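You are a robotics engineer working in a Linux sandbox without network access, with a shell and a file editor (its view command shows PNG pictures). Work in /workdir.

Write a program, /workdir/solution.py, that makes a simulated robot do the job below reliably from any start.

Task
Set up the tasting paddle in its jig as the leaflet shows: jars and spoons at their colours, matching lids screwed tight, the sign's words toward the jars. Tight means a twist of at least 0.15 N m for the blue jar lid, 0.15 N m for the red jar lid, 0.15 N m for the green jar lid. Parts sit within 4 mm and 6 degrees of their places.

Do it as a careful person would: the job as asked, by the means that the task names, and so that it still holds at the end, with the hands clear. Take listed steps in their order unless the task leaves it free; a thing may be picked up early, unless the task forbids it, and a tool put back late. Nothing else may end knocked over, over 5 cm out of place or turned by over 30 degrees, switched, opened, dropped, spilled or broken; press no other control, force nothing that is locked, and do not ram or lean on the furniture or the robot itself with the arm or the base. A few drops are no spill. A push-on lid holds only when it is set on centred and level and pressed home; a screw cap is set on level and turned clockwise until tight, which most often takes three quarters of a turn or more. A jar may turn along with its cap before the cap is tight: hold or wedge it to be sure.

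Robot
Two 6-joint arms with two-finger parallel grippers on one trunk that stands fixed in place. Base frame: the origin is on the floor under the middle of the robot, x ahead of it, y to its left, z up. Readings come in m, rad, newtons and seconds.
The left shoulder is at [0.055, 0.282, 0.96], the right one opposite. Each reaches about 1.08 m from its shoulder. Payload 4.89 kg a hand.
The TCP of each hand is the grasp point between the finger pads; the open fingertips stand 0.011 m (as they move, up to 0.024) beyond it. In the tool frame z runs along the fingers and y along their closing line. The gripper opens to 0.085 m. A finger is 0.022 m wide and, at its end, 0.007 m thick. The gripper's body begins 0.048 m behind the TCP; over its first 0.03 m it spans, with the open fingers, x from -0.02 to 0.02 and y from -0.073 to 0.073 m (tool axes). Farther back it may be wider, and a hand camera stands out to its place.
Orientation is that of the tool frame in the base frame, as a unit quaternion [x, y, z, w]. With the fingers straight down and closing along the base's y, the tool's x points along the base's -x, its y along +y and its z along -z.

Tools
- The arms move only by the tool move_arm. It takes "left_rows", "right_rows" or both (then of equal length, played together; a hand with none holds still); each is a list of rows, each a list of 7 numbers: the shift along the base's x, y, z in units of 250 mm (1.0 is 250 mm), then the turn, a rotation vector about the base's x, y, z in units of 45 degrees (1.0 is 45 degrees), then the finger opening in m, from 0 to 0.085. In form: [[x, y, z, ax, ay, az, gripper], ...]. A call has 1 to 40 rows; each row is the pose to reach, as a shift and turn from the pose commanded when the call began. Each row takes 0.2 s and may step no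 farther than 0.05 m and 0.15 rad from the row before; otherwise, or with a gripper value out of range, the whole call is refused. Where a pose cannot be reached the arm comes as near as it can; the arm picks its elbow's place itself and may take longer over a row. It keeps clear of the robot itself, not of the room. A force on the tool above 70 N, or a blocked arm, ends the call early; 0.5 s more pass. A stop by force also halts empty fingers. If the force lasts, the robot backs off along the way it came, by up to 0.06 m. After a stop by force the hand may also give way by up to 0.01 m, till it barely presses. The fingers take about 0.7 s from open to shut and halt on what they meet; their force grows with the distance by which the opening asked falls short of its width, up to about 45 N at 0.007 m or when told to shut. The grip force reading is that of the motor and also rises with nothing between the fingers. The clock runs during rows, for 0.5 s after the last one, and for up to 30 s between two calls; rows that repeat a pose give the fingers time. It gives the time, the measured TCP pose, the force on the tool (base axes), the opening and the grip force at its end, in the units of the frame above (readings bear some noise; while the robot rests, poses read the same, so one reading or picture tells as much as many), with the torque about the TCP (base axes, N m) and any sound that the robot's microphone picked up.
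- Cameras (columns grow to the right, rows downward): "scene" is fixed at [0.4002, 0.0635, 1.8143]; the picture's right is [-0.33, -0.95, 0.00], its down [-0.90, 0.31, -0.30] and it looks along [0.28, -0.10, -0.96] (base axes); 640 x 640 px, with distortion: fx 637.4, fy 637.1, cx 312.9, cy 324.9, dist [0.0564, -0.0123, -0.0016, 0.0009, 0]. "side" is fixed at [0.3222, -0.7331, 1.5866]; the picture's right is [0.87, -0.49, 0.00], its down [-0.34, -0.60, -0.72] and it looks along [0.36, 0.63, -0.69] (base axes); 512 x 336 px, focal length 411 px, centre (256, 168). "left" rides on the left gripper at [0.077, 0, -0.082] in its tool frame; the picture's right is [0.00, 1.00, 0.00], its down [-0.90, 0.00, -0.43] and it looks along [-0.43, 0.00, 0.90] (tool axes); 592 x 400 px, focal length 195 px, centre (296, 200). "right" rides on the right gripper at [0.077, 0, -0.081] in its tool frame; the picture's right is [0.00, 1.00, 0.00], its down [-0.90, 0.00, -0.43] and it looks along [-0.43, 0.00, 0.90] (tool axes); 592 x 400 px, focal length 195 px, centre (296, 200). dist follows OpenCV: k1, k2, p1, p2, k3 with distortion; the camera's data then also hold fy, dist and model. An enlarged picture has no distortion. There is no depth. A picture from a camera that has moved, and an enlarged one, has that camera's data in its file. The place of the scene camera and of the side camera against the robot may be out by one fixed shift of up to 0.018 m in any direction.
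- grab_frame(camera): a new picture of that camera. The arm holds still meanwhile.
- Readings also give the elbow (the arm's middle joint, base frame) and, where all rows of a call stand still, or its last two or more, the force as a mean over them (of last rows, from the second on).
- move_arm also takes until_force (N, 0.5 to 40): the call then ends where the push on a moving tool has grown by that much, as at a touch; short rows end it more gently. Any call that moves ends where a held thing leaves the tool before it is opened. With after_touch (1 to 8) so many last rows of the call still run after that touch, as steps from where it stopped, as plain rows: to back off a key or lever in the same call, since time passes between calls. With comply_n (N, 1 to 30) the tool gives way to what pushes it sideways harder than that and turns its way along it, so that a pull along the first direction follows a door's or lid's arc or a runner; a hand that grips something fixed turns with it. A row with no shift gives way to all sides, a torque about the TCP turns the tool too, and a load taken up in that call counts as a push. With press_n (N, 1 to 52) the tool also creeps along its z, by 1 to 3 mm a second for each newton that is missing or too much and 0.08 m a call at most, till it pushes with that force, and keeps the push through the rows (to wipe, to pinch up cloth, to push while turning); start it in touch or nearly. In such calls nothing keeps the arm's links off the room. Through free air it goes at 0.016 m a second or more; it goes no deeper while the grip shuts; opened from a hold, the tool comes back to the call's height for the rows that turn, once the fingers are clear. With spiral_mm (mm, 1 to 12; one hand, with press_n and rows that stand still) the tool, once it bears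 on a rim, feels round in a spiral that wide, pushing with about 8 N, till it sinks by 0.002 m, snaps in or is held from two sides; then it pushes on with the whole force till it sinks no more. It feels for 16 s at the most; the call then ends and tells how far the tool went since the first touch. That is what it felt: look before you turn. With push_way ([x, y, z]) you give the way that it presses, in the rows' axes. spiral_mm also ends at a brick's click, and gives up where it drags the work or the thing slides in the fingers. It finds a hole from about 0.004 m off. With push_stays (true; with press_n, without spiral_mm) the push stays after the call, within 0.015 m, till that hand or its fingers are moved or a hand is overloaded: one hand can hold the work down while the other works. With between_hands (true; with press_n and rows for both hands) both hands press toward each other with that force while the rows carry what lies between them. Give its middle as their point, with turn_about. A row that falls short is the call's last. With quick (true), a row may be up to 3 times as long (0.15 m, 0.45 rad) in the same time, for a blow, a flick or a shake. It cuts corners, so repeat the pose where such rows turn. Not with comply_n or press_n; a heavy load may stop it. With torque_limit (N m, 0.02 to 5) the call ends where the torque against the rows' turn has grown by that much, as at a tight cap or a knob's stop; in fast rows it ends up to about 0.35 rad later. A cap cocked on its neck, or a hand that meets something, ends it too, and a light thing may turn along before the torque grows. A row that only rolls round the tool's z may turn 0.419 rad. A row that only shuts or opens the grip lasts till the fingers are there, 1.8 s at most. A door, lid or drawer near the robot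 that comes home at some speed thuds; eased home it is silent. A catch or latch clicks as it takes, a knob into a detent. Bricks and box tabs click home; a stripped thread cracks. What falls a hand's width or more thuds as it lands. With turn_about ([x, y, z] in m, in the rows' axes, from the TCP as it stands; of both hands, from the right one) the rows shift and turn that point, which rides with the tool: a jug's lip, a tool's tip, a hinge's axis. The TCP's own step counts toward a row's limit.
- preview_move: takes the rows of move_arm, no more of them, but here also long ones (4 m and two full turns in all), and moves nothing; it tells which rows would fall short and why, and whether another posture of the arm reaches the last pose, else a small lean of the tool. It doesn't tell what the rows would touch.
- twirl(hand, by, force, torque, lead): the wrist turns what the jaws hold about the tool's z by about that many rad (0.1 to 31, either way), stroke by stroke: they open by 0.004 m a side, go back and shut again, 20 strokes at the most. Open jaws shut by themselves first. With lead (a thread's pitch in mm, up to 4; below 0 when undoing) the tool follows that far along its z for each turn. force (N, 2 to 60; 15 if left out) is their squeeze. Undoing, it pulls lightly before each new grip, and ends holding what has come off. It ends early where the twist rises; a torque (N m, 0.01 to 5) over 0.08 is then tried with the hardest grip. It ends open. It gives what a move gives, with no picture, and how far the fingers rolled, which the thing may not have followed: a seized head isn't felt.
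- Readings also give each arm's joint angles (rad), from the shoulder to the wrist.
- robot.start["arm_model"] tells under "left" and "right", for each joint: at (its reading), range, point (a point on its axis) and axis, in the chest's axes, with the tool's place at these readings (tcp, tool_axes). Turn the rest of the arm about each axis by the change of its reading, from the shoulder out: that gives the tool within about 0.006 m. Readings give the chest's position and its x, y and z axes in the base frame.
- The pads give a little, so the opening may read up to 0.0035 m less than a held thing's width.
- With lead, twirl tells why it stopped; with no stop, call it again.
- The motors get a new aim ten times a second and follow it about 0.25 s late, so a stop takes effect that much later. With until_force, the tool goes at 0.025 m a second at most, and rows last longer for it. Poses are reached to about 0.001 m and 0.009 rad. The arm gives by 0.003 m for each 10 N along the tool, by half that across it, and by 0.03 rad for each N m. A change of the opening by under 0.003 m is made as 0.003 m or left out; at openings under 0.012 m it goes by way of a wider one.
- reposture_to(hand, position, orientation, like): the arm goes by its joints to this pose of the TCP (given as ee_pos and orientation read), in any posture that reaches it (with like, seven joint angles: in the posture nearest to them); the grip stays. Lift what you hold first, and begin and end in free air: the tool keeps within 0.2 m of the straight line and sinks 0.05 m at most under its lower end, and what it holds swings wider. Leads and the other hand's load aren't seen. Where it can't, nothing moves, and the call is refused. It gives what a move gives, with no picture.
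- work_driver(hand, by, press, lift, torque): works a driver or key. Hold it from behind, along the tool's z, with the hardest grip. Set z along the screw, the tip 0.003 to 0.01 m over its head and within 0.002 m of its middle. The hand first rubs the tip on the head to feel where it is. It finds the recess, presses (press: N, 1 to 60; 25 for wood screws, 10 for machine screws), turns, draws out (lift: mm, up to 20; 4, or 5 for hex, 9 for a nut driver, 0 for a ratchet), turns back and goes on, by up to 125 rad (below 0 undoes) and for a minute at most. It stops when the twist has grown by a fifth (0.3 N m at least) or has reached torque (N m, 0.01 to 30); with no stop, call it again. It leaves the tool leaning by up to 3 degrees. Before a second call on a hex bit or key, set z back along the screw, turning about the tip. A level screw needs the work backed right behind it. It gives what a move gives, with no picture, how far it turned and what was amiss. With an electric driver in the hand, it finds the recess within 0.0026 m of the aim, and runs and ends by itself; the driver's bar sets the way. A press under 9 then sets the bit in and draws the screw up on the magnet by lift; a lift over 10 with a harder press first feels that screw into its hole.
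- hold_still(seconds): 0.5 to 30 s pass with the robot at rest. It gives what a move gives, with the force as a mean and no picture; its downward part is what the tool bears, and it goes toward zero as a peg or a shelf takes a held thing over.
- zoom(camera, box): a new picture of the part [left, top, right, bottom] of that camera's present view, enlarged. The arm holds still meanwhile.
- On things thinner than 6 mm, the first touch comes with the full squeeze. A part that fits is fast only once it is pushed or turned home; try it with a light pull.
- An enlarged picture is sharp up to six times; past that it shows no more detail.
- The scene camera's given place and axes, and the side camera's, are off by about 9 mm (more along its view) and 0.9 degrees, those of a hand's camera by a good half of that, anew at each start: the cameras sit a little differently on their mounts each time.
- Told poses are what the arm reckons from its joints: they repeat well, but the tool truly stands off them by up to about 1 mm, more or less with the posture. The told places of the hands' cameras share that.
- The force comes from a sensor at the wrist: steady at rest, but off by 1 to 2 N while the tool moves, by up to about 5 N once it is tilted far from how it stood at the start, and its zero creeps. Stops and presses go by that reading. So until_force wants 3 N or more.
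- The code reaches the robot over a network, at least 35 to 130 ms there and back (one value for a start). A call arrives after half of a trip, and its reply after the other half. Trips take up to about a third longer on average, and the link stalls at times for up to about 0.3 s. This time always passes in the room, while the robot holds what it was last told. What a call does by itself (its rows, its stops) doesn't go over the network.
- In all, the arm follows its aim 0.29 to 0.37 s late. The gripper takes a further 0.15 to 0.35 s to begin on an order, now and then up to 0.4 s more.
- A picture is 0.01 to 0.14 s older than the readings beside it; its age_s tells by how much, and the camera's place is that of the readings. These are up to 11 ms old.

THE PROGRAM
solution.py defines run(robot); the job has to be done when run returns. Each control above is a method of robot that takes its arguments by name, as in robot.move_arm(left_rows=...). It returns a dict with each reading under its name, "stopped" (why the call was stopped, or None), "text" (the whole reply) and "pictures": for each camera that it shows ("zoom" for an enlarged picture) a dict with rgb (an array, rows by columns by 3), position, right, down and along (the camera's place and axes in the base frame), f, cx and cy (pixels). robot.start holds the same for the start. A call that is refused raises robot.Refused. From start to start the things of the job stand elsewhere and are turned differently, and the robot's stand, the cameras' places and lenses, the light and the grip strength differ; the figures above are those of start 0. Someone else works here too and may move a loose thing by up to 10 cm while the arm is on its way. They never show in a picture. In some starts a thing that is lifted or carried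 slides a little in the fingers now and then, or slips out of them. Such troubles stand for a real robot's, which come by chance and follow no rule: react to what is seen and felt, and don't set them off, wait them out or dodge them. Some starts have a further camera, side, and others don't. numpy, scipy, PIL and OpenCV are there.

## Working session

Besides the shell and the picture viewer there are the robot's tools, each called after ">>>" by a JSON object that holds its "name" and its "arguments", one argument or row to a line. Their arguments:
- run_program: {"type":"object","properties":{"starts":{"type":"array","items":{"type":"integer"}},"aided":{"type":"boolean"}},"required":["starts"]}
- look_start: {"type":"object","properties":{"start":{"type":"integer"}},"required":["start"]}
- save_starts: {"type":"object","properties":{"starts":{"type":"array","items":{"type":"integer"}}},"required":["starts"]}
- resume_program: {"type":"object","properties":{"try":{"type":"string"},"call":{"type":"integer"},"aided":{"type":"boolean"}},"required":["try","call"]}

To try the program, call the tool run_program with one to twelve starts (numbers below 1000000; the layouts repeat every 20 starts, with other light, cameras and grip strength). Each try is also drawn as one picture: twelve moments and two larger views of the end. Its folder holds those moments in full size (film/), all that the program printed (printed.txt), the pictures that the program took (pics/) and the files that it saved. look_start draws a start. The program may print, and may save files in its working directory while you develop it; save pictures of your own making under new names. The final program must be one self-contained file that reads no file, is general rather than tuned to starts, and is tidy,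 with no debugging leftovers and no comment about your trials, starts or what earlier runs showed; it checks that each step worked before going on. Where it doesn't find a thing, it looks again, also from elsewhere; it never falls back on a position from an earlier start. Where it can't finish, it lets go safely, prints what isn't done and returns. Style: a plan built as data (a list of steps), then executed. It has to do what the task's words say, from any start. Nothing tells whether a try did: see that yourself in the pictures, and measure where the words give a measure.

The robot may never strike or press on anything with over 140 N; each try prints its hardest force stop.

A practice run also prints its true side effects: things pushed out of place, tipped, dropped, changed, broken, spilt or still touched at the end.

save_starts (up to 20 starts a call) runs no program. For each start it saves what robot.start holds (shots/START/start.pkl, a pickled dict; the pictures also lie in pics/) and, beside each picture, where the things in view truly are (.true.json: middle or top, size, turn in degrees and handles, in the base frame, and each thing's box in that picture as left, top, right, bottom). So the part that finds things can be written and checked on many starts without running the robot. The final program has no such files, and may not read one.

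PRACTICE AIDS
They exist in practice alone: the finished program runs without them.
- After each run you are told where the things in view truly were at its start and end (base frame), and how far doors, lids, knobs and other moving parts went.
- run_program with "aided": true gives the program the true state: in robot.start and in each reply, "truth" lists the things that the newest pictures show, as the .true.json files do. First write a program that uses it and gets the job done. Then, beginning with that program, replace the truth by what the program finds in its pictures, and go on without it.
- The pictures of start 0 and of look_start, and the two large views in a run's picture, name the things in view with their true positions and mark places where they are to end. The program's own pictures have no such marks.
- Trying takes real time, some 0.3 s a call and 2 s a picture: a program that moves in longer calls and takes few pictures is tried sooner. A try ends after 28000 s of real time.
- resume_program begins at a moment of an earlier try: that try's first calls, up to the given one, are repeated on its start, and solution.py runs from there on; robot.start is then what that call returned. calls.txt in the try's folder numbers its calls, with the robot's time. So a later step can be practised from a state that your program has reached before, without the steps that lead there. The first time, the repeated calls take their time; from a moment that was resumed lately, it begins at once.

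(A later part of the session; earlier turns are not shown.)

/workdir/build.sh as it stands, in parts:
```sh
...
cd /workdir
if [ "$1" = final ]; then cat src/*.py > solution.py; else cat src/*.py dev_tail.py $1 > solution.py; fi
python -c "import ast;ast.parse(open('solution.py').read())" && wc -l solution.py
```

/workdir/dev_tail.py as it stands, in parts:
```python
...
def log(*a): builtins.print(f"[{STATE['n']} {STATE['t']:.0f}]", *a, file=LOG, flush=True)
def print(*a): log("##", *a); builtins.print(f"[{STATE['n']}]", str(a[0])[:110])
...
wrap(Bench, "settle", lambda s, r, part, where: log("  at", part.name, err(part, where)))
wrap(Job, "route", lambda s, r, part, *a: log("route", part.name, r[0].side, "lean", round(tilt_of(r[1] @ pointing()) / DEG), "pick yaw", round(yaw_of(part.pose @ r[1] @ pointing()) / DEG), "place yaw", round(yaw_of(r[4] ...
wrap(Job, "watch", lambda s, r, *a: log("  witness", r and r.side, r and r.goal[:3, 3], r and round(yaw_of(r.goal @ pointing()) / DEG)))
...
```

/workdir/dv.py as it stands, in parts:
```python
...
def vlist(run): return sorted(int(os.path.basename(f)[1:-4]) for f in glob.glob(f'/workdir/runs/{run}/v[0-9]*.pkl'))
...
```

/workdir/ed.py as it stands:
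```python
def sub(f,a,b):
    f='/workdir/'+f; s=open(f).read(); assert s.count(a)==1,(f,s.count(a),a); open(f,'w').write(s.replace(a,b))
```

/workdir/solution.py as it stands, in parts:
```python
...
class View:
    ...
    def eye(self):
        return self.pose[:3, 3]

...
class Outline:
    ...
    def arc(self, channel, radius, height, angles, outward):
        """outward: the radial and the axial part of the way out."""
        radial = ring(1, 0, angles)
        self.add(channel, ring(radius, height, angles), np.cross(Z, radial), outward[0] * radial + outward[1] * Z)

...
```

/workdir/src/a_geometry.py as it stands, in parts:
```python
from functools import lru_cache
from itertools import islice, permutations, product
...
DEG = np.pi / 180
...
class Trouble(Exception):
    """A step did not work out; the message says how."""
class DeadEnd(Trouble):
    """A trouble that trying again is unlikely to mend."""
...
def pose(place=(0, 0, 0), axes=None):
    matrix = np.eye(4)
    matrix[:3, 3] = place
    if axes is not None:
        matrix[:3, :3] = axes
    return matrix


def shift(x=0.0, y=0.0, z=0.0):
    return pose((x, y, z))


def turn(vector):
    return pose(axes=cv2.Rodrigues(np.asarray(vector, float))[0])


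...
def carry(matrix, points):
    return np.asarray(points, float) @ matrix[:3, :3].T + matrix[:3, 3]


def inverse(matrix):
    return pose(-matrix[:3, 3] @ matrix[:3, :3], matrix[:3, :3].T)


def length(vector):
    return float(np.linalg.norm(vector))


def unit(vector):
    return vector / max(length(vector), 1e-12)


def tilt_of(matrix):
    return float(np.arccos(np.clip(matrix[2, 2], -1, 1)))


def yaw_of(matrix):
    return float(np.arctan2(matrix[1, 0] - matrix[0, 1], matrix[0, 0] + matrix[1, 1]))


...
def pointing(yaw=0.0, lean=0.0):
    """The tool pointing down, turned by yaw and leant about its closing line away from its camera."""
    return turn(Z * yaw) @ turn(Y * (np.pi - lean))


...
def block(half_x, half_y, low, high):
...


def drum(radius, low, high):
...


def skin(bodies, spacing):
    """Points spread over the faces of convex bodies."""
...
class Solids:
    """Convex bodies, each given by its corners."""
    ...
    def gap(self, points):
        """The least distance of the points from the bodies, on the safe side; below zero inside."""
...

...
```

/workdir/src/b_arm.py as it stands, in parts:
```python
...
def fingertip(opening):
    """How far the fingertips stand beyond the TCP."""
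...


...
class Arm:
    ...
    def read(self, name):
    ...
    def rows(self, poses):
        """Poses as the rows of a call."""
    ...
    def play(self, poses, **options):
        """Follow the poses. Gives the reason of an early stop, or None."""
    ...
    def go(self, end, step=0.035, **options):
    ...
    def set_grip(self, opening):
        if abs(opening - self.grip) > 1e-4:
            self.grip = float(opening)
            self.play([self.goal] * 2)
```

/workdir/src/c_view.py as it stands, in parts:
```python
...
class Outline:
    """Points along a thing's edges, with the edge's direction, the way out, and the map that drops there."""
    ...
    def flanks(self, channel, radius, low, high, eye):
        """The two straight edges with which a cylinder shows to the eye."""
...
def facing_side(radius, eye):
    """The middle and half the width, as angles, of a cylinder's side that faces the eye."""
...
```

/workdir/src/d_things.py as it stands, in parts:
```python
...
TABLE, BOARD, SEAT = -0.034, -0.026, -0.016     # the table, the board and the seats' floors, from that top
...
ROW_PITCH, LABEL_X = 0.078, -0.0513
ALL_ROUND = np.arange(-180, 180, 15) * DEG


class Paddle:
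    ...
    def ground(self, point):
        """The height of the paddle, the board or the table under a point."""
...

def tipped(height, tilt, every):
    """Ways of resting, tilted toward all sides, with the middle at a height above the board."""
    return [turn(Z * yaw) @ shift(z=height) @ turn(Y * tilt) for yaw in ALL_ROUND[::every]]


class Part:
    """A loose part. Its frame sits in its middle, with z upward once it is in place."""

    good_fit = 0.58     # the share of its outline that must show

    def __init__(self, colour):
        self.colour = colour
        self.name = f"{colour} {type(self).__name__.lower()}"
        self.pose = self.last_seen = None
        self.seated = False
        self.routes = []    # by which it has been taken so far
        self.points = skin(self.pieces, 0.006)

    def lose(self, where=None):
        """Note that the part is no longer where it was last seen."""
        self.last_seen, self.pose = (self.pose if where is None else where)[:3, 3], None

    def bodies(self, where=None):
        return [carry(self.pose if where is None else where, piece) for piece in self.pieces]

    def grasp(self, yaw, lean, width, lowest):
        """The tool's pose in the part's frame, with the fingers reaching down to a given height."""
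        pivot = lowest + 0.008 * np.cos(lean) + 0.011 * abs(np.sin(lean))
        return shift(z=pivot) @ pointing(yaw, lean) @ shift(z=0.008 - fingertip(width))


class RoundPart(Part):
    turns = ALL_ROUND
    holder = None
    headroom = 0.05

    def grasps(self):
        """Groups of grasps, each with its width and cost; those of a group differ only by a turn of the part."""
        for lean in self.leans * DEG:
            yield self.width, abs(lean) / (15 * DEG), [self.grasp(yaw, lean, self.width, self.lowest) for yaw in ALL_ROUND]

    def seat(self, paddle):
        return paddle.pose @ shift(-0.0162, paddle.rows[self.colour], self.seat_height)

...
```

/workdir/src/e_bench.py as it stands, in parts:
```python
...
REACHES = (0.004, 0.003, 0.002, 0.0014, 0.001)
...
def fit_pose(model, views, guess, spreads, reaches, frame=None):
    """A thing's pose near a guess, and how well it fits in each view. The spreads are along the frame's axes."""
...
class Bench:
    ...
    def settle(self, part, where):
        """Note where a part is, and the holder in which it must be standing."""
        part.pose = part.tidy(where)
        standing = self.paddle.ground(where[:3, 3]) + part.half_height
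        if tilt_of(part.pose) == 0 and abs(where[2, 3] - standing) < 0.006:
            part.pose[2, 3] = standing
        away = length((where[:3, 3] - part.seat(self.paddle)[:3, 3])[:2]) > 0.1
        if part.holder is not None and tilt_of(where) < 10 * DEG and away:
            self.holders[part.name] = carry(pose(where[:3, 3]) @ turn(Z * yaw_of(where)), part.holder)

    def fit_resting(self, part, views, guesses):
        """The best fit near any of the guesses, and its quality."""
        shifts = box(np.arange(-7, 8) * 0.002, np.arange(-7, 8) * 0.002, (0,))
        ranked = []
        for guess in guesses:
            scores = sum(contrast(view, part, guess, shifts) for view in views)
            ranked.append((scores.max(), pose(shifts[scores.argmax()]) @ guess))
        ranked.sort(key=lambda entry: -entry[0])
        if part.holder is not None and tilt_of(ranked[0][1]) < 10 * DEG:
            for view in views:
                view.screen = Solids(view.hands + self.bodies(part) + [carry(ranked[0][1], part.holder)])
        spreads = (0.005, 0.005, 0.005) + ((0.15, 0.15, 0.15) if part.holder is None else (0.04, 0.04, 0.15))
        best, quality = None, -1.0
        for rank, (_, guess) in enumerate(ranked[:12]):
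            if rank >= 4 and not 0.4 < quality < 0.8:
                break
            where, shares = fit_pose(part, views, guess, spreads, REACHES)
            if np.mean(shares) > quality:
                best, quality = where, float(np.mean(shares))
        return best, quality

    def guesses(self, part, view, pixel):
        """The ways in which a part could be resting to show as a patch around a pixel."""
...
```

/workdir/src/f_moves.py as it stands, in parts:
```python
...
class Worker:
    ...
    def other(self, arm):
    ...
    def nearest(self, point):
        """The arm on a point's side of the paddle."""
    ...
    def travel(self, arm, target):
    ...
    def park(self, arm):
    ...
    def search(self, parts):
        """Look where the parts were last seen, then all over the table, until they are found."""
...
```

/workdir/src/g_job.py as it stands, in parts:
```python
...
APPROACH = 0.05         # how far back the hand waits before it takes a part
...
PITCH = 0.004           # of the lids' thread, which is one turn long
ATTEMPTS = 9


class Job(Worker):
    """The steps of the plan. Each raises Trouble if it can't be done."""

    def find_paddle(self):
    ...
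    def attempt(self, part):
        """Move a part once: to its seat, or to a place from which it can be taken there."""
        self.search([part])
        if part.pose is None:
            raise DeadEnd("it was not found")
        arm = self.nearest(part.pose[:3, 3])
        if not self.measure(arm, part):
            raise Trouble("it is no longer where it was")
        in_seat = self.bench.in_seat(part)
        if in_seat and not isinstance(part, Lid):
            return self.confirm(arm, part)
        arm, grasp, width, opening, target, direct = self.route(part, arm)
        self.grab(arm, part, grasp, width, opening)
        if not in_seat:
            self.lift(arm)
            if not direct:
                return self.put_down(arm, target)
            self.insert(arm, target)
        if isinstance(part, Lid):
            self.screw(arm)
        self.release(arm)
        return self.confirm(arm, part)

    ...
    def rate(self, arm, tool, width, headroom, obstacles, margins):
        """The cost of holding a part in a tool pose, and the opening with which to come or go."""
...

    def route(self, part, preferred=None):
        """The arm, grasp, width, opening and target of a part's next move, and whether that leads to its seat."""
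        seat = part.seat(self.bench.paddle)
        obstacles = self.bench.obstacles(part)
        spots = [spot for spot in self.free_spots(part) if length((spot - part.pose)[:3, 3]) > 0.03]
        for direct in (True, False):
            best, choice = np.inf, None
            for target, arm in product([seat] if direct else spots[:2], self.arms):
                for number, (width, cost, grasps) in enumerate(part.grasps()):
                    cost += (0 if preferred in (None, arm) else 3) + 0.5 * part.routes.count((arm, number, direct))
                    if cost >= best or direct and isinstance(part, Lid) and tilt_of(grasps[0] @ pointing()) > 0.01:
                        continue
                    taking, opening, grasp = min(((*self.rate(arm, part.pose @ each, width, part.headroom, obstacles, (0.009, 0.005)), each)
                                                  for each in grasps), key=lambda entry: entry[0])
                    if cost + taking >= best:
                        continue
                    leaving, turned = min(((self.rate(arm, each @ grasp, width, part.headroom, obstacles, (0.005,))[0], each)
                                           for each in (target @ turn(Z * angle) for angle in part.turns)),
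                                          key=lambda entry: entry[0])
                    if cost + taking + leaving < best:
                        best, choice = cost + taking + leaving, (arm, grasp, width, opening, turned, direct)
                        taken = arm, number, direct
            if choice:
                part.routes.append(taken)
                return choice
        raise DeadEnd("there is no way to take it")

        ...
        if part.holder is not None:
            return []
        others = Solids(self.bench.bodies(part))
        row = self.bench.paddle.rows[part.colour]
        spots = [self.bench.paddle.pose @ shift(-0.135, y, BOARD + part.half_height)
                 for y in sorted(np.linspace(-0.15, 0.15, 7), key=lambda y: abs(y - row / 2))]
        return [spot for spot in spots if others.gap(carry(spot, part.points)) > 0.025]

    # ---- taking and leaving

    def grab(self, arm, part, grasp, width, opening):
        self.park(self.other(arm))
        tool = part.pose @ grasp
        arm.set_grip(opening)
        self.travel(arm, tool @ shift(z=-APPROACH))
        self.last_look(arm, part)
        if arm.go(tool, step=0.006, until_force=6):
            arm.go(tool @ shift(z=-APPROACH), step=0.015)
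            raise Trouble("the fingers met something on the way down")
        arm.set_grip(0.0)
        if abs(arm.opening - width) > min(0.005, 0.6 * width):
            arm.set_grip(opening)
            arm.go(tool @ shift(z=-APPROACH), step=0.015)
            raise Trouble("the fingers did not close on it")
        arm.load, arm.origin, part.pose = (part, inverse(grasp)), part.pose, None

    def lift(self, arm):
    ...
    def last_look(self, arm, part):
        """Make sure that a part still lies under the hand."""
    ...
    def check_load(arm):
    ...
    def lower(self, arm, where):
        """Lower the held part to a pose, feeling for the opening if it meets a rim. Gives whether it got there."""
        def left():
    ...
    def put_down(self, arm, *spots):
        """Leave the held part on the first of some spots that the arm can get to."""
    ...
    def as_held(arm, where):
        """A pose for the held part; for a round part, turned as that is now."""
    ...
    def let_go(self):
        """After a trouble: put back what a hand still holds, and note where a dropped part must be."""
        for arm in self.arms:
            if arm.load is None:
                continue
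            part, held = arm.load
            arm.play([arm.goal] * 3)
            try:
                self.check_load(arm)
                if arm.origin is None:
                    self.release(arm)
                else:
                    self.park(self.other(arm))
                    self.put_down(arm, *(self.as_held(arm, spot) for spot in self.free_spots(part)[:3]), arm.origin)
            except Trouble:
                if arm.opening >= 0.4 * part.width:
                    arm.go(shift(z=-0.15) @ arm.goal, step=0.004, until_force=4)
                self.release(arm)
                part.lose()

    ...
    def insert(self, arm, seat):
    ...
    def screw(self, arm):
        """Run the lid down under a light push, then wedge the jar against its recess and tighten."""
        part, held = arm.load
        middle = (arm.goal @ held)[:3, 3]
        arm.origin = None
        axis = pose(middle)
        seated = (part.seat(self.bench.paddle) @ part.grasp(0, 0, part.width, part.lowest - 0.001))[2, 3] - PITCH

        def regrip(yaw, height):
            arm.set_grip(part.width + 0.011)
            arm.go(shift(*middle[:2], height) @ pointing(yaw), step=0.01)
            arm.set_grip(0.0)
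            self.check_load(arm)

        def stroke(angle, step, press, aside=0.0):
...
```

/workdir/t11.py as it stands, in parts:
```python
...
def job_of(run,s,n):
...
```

View /workdir/tmp/a.png

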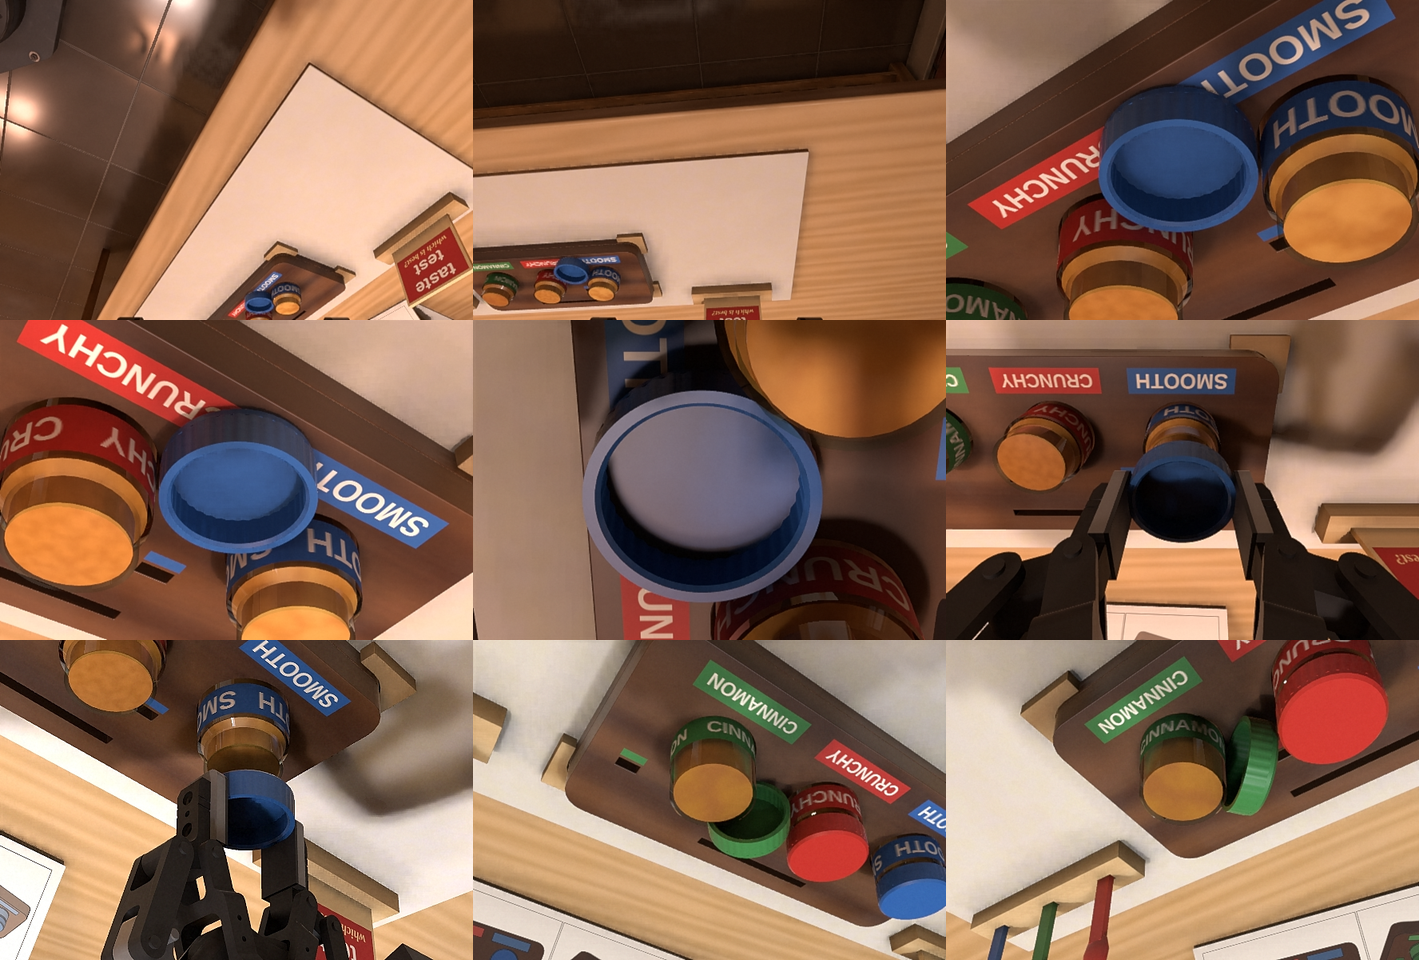

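```bash
cd /workdir; cp -r src src_018; python - <<'E'
from ed import sub
import re
d='src/d_things.py'
s=open(d).read()
a=s.index('def tipped(')
new='''def tipped(height, tilt, every):
    """Ways of resting, tilted toward all sides, with the middle at a height above the board."""
    return [turn(Z * yaw) @ shift(z=height) @ turn(Y * tilt) for yaw in ALL_ROUND[::every]]


def sideways(height):
    """Lying with the top toward the right, and toward the left."""
    return tipped(height, 90 * DEG, 6)[1::2]


class Part:
    """A loose part. Its frame sits in its middle, with z upward once it is in place."""

    good_fit = 0.58     # the share of its outline that must show
    turns = [0.0]       # about its z, that leave it the same
    stances = []        # in which it can be left on the board
    holder = None       # in which it stands at first
    sink = -SEAT        # how deep it goes into its seat

    def __init__(self, colour):
        self.colour = colour
        self.name = f"{colour} {type(self).__name__.lower()}"
        self.pose = self.last_seen = None
        self.seated = False
        self.taken = []     # the arms and grasps with which it has been taken so far
        self.points = skin(self.pieces, 0.006)

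    def lose(self, where=None):
        """Note that the part is no longer where it was last seen."""
        self.last_seen, self.pose = (self.pose if where is None else where)[:3, 3], None

    def bodies(self, where=None):
        return [carry(self.pose if where is None else where, piece) for piece in self.pieces]


def grasp(yaw, lean, width, lowest):
    """The tool's pose over an origin, with the fingers reaching down to a given height."""
    pivot = lowest + 0.008 * np.cos(lean) + 0.011 * abs(np.sin(lean))
    return shift(z=pivot) @ pointing(yaw, lean) @ shift(z=0.008 - fingertip(width))


class RoundPart(Part):
    turns = ALL_ROUND
    headroom = 0.05     # how much higher the hand must be able to reach with it

    def grasps(self):
        """Tool poses in the part's frame, each with its width and cost: from the top, then from the bottom."""
        for lean in self.leans:
            yield grasp(0, lean * DEG, self.width, self.lowest), self.width, abs(lean) / 15
        for lean in (45, -45):
            yield UPSIDE_DOWN @ grasp(0, lean * DEG, self.width, self.lowest), self.width, 6

    def seat(self, paddle):
        return paddle.pose @ shift(-0.0162, paddle.rows[self.colour], self.seat_height)

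    @staticmethod
    def tidy(where):
        """The same place and axis with y level; what stands nearly flat stands flat."""
        if np.sin(tilt_of(where)) < np.sin(7 * DEG):
            return pose(where[:3, 3]) @ (np.eye(4) if where[2, 2] > 0 else UPSIDE_DOWN)
        axis = where[:3, 2]
        level = unit(np.cross(Z, axis))
        return pose(where[:3, 3], np.stack([np.cross(level, axis), level, axis], 1))


class Jar(RoundPart):
    pieces = [drum(0.022, -0.025, 0.025)]
    width, half_height, seat_height, good_fit = 0.044, 0.025, SEAT + 0.025, 0.55
    stances = [shift(z=0.025)] + sideways(0.022)
    rests = [shift(z=0.025), shift(z=0.017)] + tipped(0.022, 17 * DEG, 3) + tipped(0.018, 90 * DEG, 1)
    lowest, leans = -0.003, (0, 10, -10, 20, -20, 30, -30, 45, -45, 55, -55, 90, -90)
    band = (-0.0074, 0.0092)
    top, bottom = (0.0173, 0.0232), (0.02, -0.0228)     # radius and height of the ends of its filling

    def outline(self, eye):
        edges = Outline()
        facing, half = facing_side(0.022, eye)
        front = facing + np.linspace(-0.85, 0.85, 21) * half
        edges.arc(self.colour, 0.022, self.band[0], front, (0, -1))
        edges.arc(self.colour, 0.022, self.band[1], front, (0, 1))
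        edges.flanks(self.colour, 0.022, *self.band, eye)
        if abs(eye[2]) > 0.04:
            end, out = self.top if eye[2] > 0 else self.bottom, (1, np.sign(eye[2]))
            edges.arc("amber", *end, facing + np.pi + np.linspace(-1.3, 1.3, 13), out)
            edges.arc(EITHER_WAY, *end, facing + np.linspace(-1.9, 1.9, 21), out)
        if abs(eye[2]) < 0.7 * length(eye[:2]):
            edges.flanks("amber", self.top[0], 0.016, 0.023, eye)
            edges.flanks("amber", self.bottom[0], -0.02, -0.01, eye)
        return edges


class Lid(RoundPart):
    pieces = [drum(0.023, -0.007, 0.007)]
    width, half_height, seat_height, sink = 0.046, 0.007, SEAT + 0.051, 0.0
    stances = [shift(z=0.007)] + sideways(0.023)
    rests = [shift(z=0.007), shift(z=-0.001)] + tipped(0.005, 18 * DEG, 3) + tipped(0.023, 90 * DEG, 2)
    lowest, leans = -0.004, (0, 10, -10, 20, -20, 30, -30, 45, -45)
    top, shoulder, rim, mouth, floor = (0.021, 0.007), (0.0227, 0.0052), (0.0227, -0.0071), (0.0195, -0.0071), (0.0195, 0.004)

    def outline(self, eye):
        edges = Outline()
        facing, half = facing_side(0.0227, eye)
        back, steep, up = facing + np.pi, length(eye[:2]) < abs(eye[2]), np.sign(eye[2])
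        near, far = (self.shoulder, self.rim) if up > 0 else (self.rim, self.shoulder)
        edges.arc(self.colour, *(self.top if up > 0 and not steep else near),
                  back + np.linspace(-0.7, 0.7, 23) * (np.pi - half), (1, up))
        edges.arc(self.colour, *near, back + np.array([-0.95, -0.87, 0.87, 0.95]) * (np.pi - half), (1, up))
        if half > 0.5:
            edges.arc(self.colour, *far, facing + np.linspace(-0.9, 0.9, 25) * half, (1, -up))
            edges.flanks(self.colour, 0.0227, -0.007, 0.005, eye)
        if eye[2] > 0.04:
            edges.arc(EITHER_WAY, *self.top, facing + np.linspace(-1.0, 1.0, 13), (1, 1))
        if eye[2] < -0.04:
            for circle in (self.mouth, self.floor):
                edges.arc(EITHER_WAY, *circle, back + np.linspace(-0.9, 0.9, 11), (1, 0))
        return edges


class FlatPart(Part):
    headroom = 0.12

    def grasps(self):
        """Tool poses in the part's frame, each with its width and cost: by the faces, from the top."""
        for lean, yaw in product((0, 10, -10, 20, -20, 30, -30, 40, -40, 50, -50), (90, -90)):
            yield grasp(yaw * DEG, lean * DEG, self.width, self.lowest), self.width, abs(lean) / 15

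    @staticmethod
    def tidy(where):
        return where


class Spoon(FlatPart):
    bowl = [(0.0036, 0.0495), (0.0091, 0.042), (0.012, 0.031), (0.0092, 0.021)]
    pieces = [block(0.0025, 0.006, -0.0495, 0.02),
              np.array([(x, y * side, z) for y, z in bowl for side in (-1, 1) for x in (-0.0025, 0.0025)])]
    holder = block(0.016, 0.031, -0.0495, -0.0315)
    width, half_height, lowest = 0.006, 0.0495, 0.017
    stances = sideways(0.003)
    rests = [shift(z=0.0495)] + tipped(0.002, 90 * DEG, 1)

    def grasps(self):
        """By the faces, or by the handle's edges if it lies."""
        yield from super().grasps()
        for yaw, lean, cost in ((0, -45, 4), (0, -35, 5), (0, 0, 4), (180, 0, 4)):
            yield shift(z=0.007) @ turn(-Y * 90 * DEG) @ grasp(yaw * DEG, lean * DEG, 0.012, -0.001), 0.012, cost

'''
b=s.index('    def seat(self, paddle):\n        return paddle.pose @ shift(0.018')
s=s[:a]+new+s[b:]
s=s.replace('ALL_ROUND = np.arange(-180, 180, 15) * DEG\n','ALL_ROUND = np.arange(-180, 180, 15) * DEG\nUPSIDE_DOWN = turn(Y * np.pi)\n')
open(d,'w').write(s)

g='src/g_job.py'
s=open(g).read()
a=s.index('    def route('); b=s.index('    # ---- taking and leaving')
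s=s[:a]+'''    def route(self, part, preferred):
        """The next move on a part's shortest route to its seat, by way of free spots if need be."""
        obstacles, grasps = self.bench.obstacles(part), list(part.grasps())
        places = {"start": part.pose, "seat": part.seat(self.bench.paddle), **dict(enumerate(self.free_spots(part)))}

        @lru_cache(maxsize=None)
        def hold(place, arm, number):
            (tool, width, _), margins = grasps[number], (0.005,) if place == "seat" else (0.009, 0.005)
            return min(((*self.rate(arm, where @ tool, width, part.headroom, obstacles, margins), where)
                        for where in (places[place] @ turn(Z * angle) for angle in part.turns)), key=lambda entry: entry[0])

        def move(start, end):
            best = Move(np.inf, *[None] * 7)
            straight = end == "seat" and isinstance(part, Lid)
            for arm, (number, (tool, width, cost)) in product(self.arms, enumerate(grasps[:1] if straight else grasps)):
                cost += 3 * (arm is not preferred) + 0.5 * part.taken.count((arm, number))
                if cost < best.cost and cost + hold(start, arm, number)[0] < best.cost:
                    (taking, opening, origin), (leaving, _, target) = hold(start, arm, number), hold(end, arm, number)
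                    if cost + taking + leaving < best.cost:
                        best = Move(cost + taking + leaving, arm, number, width, opening, origin, tool, target)
            return best

        goals, others = ["seat"], list(places)[2:]
        while goals:
            best = min((move("start", goal) for goal in goals), key=lambda each: each.cost)
            if best.arm is not None:
                part.taken.append((best.arm, best.number))
                return best, goals == ["seat"]
            goals = [spot for spot in others if any(move(spot, goal).arm for goal in goals)]
            others = [spot for spot in others if spot not in goals]
        raise DeadEnd("there is no way to take it")

    def free_spots(self, part):
        """Poses on the board in front of the paddle in which a part can be left, two for each stance."""
        others, row = Solids(self.bench.bodies(part)), self.bench.paddle.rows[part.colour]
        places = [self.bench.paddle.pose @ shift(-0.135, y, BOARD)
                  for y in sorted(np.linspace(-0.15, 0.15, 7), key=lambda y: abs(y - row / 2))]
        return [spot for stance in part.stances for spot in
                [place @ stance for place in places if others.gap(carry(place @ stance, part.points)) > 0.025][:2]]

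'''+s[b:]
open(g,'w').write(s)
sub(g,'''ATTEMPTS = 9

''','''ATTEMPTS = 9

# Carrying a part from an origin to a target with one of its grasps.
Move = namedtuple("Move", "cost arm number width opening origin grasp target")

''')
sub('src/a_geometry.py','from functools','from collections import namedtuple\nfrom functools')
sub(g,'''        arm, grasp, width, opening, target, direct = self.route(part, arm)
        self.grab(arm, part, grasp, width, opening)
        if not in_seat:
            self.lift(arm)
            if not direct:
                return self.put_down(arm, target)
            self.insert(arm, target)
''','''        move, direct = self.route(part, arm)
        arm = move.arm
        self.grab(part, move)
        if not in_seat:
            self.lift(arm)
            if not direct:
                return self.put_down(arm, move.target)
            self.insert(arm, move.target)
''')
sub(g,'''    def grab(self, arm, part, grasp, width, opening):
        self.park(self.other(arm))
        tool = part.pose @ grasp
        arm.set_grip(opening)
        self.travel(arm, tool @ shift(z=-APPROACH))
        self.last_look(arm, part)
        if arm.go(tool, step=0.006, until_force=6):
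            arm.go(tool @ shift(z=-APPROACH), step=0.015)
            raise Trouble("the fingers met something on the way down")
        arm.set_grip(0.0)
        if abs(arm.opening - width) > min(0.005, 0.6 * width):
            arm.set_grip(opening)
            arm.go(tool @ shift(z=-APPROACH), step=0.015)
            raise Trouble("the fingers did not close on it")
        arm.load, arm.origin, part.pose = (part, inverse(grasp)), part.pose, None
''','''    def grab(self, part, move):
        arm, tool = move.arm, move.origin @ move.grasp
        self.park(self.other(arm))
        arm.set_grip(move.opening)
        self.travel(arm, tool @ shift(z=-APPROACH))
        self.last_look(arm, part)
        if isinstance(part, Spoon) and tilt_of(part.pose) > 45 * DEG:
            arm.go(tool @ shift(z=-0.008), step=0.006, until_force=6)
            arm.go(shift(z=-0.004) @ tool, step=0.001, until_force=4)
            arm.go(shift(z=0.001) @ arm.goal)
        else:
            arm.go(tool, step=0.006, until_force=6)
        if length((arm.goal - tool)[:3, 3]) > 0.004:
            arm.go(tool @ shift(z=-APPROACH), step=0.015)
            raise Trouble("the fingers met something on the way down")
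        if not arm.close_on(move.width):
            arm.set_grip(move.opening)
            arm.go(tool @ shift(z=-APPROACH), step=0.015)
            raise Trouble("the fingers did not close on it")
        arm.load, arm.origin, part.pose = (part, inverse(arm.goal) @ move.origin), move.origin, None
''')
sub('src/b_arm.py','''            self.play([self.goal] * 2)
''','''            self.play([self.goal] * 2)

    def close_on(self, width):
        """Shut the fingers. Gives whether they hold something of that width."""
        self.set_grip(0.0)
        return abs(self.opening - width) < min(0.005, 0.6 * width)
''')
sub(g,'''            arm.set_grip(0.0)
            self.check_load(arm)

''','''            if not arm.close_on(part.width):
                raise Trouble("it is not on its jar")

''')
sub(g,'''part.grasp(0, 0, part.width''','''grasp(0, 0, part.width''')
sub(g,'''                    self.put_down(arm, *(self.as_held(arm, spot) for spot in self.free_spots(part)[:3]), arm.origin)''','''                    spots = [spot for spot in self.free_spots(part) if spot[:3, 2] @ (arm.goal @ held)[:3, 2] > 0.85]
                    self.put_down(arm, *(self.as_held(arm, spot) for spot in spots), arm.origin)''')
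e='src/e_bench.py'
sub(e,'''        return best, quality

''','''        if isinstance(part, RoundPart) and quality > 0.4:
            where, shares = fit_pose(part, views, best @ UPSIDE_DOWN, spreads, REACHES)
            if np.mean(shares) > quality + 0.06 * best[2, 2]:
                return where, float(np.mean(shares))
        return best, quality

''')
sub(e,'''        standing = self.paddle.ground(where[:3, 3]) + part.half_height
        if tilt_of(part.pose) == 0 and abs(where[2, 3] - standing) < 0.006:
''','''        standing = self.paddle.ground(where[:3, 3]) + part.half_height
        if abs(part.pose[2, 2]) == 1 and abs(where[2, 3] - standing) < 0.006:
''')
sub('dev_tail.py','''log("route", part.name, r[0].side, "lean", round(tilt_of(r[1] @ pointing()) / DEG), "pick yaw", round(yaw_of(part.pose @ r[1] @ pointing()) / DEG), "place yaw", round(yaw_of(r[4] @ r[1] @ pointing()) / DEG), "open", round(r[3], 3), "direct" if r[5] else "relay"))''','''log("route", part.name, r[0].arm.side, "no", r[0].number, "lean", round(tilt_of(r[0].grasp @ pointing()) / DEG), "pick yaw", round(yaw_of(r[0].origin @ r[0].grasp @ pointing()) / DEG), "place yaw", round(yaw_of(r[0].target @ r[0].grasp @ pointing()) / DEG), "open", round(r[0].opening, 3), "direct" if r[1] else f"relay {r[0].target[:3, 3]} {r[0].target[:3, 2].round(1)}"))''')
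E
cat > t24.py <<'E'
from t11 import *
import time
def chain(j,part):
    for k in range(4):
        t=time.time()
        try: m,direct=j.route(part,j.nearest(part.pose[:3,3]))
        except Trouble as e: print('   ',e,round(time.time()-t,1)); return
        print('   ',m.arm.side,m.number,round(m.cost,1),'pick',round(yaw_of(m.origin@m.grasp@pointing())/DEG),round(tilt_of(m.origin@m.grasp@pointing())/DEG),'place',round(yaw_of(m.target@m.grasp@pointing())/DEG),round(tilt_of(m.target@m.grasp@pointing())/DEG),m.target[:3,3].round(3),m.target[:3,2].round(1),direct,round(time.time()-t,1),'s')
        part.pose=part.tidy(m.target)
        if direct: return
for run,s in (('018_start27',7),('018_start28',8)):
  L=open(f'runs/{run}/log.txt').read()
  import re
  for name,poses in (('green jar',[shift(-.13,.25,BOARD+.022)@turn(Z*y*DEG)@turn(Y*np.pi/2) for y in (0,60,180,-90)]+[shift(-.13,.25,BOARD+.025)@UPSIDE_DOWN]),
                   ('blue lid',[shift(-.1,-.22,BOARD+.007)@UPSIDE_DOWN,shift(-.1,-.22,BOARD+.023)@turn(Y*np.pi/2)]),
                   ('blue spoon',[shift(-.03,-.22,BOARD+.003)@turn(Z*y*DEG)@turn(Y*np.pi/2) for y in (0,60,180,-90)])):
    n=int(re.search(r'\[(\d+) \d+\] route '+name,L)[1])
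    for p in poses:
        j,v=job_of(run,s,[k for k in vlist(run) if k<=n][-1]); B=j.bench; part=B.parts[name]; part.pose=B.paddle.pose@p
        if name=='blue lid':
            for c in ('red','green'): B.parts[c+' lid'].pose=None
        print(run,name,part.pose[:3,3].round(2),part.pose[:3,2].round(1)); chain(j,part)
E
python t24.py
```

```text
018_start27 green jar [0.73 0.27 0.77] [ 1. -0.  0.]
    left 9 3.7 pick 0 35 place 0 55 [ 0.844 -0.054  0.784] [0. 0. 1.] True 0.5 s
018_start27 green jar [0.73 0.27 0.77] [0.5 0.9 0. ]
    left 5 2.3 pick 60 60 place 0 30 [ 0.844 -0.054  0.784] [0. 0. 1.] True 0.4 s
018_start27 green jar [0.73 0.27 0.77] [-1.  0.  0.]
    left 6 2.7 pick 0 60 place 90 30 [ 0.844 -0.054  0.784] [0. 0. 1.] True 0.4 s
018_start27 green jar [0.73 0.27 0.77] [-0. -1.  0.]
    left 5 2.5 pick -90 60 place 0 30 [ 0.844 -0.054  0.784] [0. 0. 1.] True 0.4 s
018_start27 green jar [0.73 0.27 0.77] [ 0. -0. -1.]
    left 13 6.5 pick 0 45 place 90 45 [ 0.725 -0.026  0.771] [-0. -1.  0.] False 5.3 s
    right 5 2.5 pick -90 60 place 0 30 [ 0.844 -0.054  0.784] [0. 0. 1.] True 1.1 s
018_start27 blue lid [ 0.76 -0.2   0.76] [ 0. -0. -1.]
    right 9 6.5 pick 0 45 place -90 45 [0.725 0.074 0.772] [0. 1. 0.] False 5.5 s
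    left 5 2.5 pick 90 60 place 0 30 [0.725 0.074 0.756] [0. 0. 1.] False 1.1 s
    left 0 0.0 pick 0 0 place 0 0 [0.844 0.102 0.81 ] [0. 0. 1.] True 0.4 s
018_start27 blue lid [ 0.76 -0.2   0.77] [ 1. -0.  0.]
    right 10 6.5 pick 0 45 place 90 45 [0.725 0.074 0.772] [0. 1. 0.] False 4.3 s
    left 5 2.5 pick 90 60 place 0 30 [0.725 0.074 0.756] [0. 0. 1.] False 1.2 s
    left 0 0.0 pick 0 0 place 0 0 [0.844 0.102 0.81 ] [0. 0. 1.] True 0.4 s
018_start27 blue spoon [ 0.83 -0.2   0.75] [ 1. -0.  0.]
    there is no way to take it 0.8
018_start27 blue spoon [ 0.83 -0.2   0.75] [0.5 0.9 0. ]
    there is no way to take it 0.8
018_start27 blue spoon [ 0.83 -0.2   0.75] [-1.  0.  0.]
    there is no way to take it 0.7
018_start27 blue spoon [ 0.83 -0.2   0.75] [-0. -1.  0.]
    there is no way to take it 0.8
018_start28 green jar [0.53 0.32 0.77] [1. 0. 0.]
    left 9 3.7 pick 0 35 place 0 55 [ 0.644 -0.003  0.784] [0. 0. 1.] True 0.3 s
018_start28 green jar [0.53 0.32 0.77] [0.5 0.9 0. ]
    left 5 2.3 pick 60 60 place 0 30 [ 0.644 -0.003  0.784] [0. 0. 1.] True 0.3 s
018_start28 green jar [0.53 0.32 0.77] [-1. -0.  0.]
    left 8 3.4 pick 0 45 place 75 45 [ 0.644 -0.003  0.784] [0. 0. 1.] True 0.3 s
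018_start28 green jar [0.53 0.32 0.77] [ 0. -1.  0.]
    left 5 2.5 pick -90 60 place 0 30 [ 0.644 -0.003  0.784] [0. 0. 1.] True 0.3 s
018_start28 green jar [0.53 0.32 0.77] [ 0.  0. -1.]
    left 14 6.5 pick 0 45 place -90 45 [0.525 0.024 0.771] [ 0. -1.  0.] False 2.8 s
    right 5 2.5 pick -90 60 place 0 30 [ 0.644 -0.003  0.784] [0. 0. 1.] True 0.5 s
018_start28 blue lid [ 0.56 -0.15  0.76] [ 0.  0. -1.]
    right 9 6.5 pick 0 45 place -90 45 [0.524 0.124 0.772] [-0.  1.  0.] False 4.5 s
    left 5 2.5 pick 90 60 place 0 30 [0.524 0.124 0.756] [0. 0. 1.] False 1.2 s
    left 0 0.0 pick 0 0 place 0 0 [0.643 0.153 0.81 ] [0. 0. 1.] True 0.4 s
018_start28 blue lid [ 0.56 -0.15  0.77] [1. 0. 0.]
    right 10 6.5 pick 0 45 place -90 45 [0.525 0.074 0.772] [ 0. -1.  0.] False 3.7 s
    left 5 2.5 pick -90 60 place 0 30 [0.524 0.124 0.756] [0. 0. 1.] False 1.3 s
    left 0 0.0 pick 0 0 place 0 0 [0.643 0.153 0.81 ] [0. 0. 1.] True 0.5 s
018_start28 blue spoon [ 0.63 -0.15  0.75] [1. 0. 0.]
    there is no way to take it 0.8
018_start28 blue spoon [ 0.63 -0.15  0.75] [0.5 0.9 0. ]
    there is no way to take it 0.9
018_start28 blue spoon [ 0.63 -0.15  0.75] [-1. -0.  0.]
    there is no way to take it 0.8
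018_start28 blue spoon [ 0.63 -0.15  0.75] [ 0. -1.  0.]
    there is no way to take it 0.9
```

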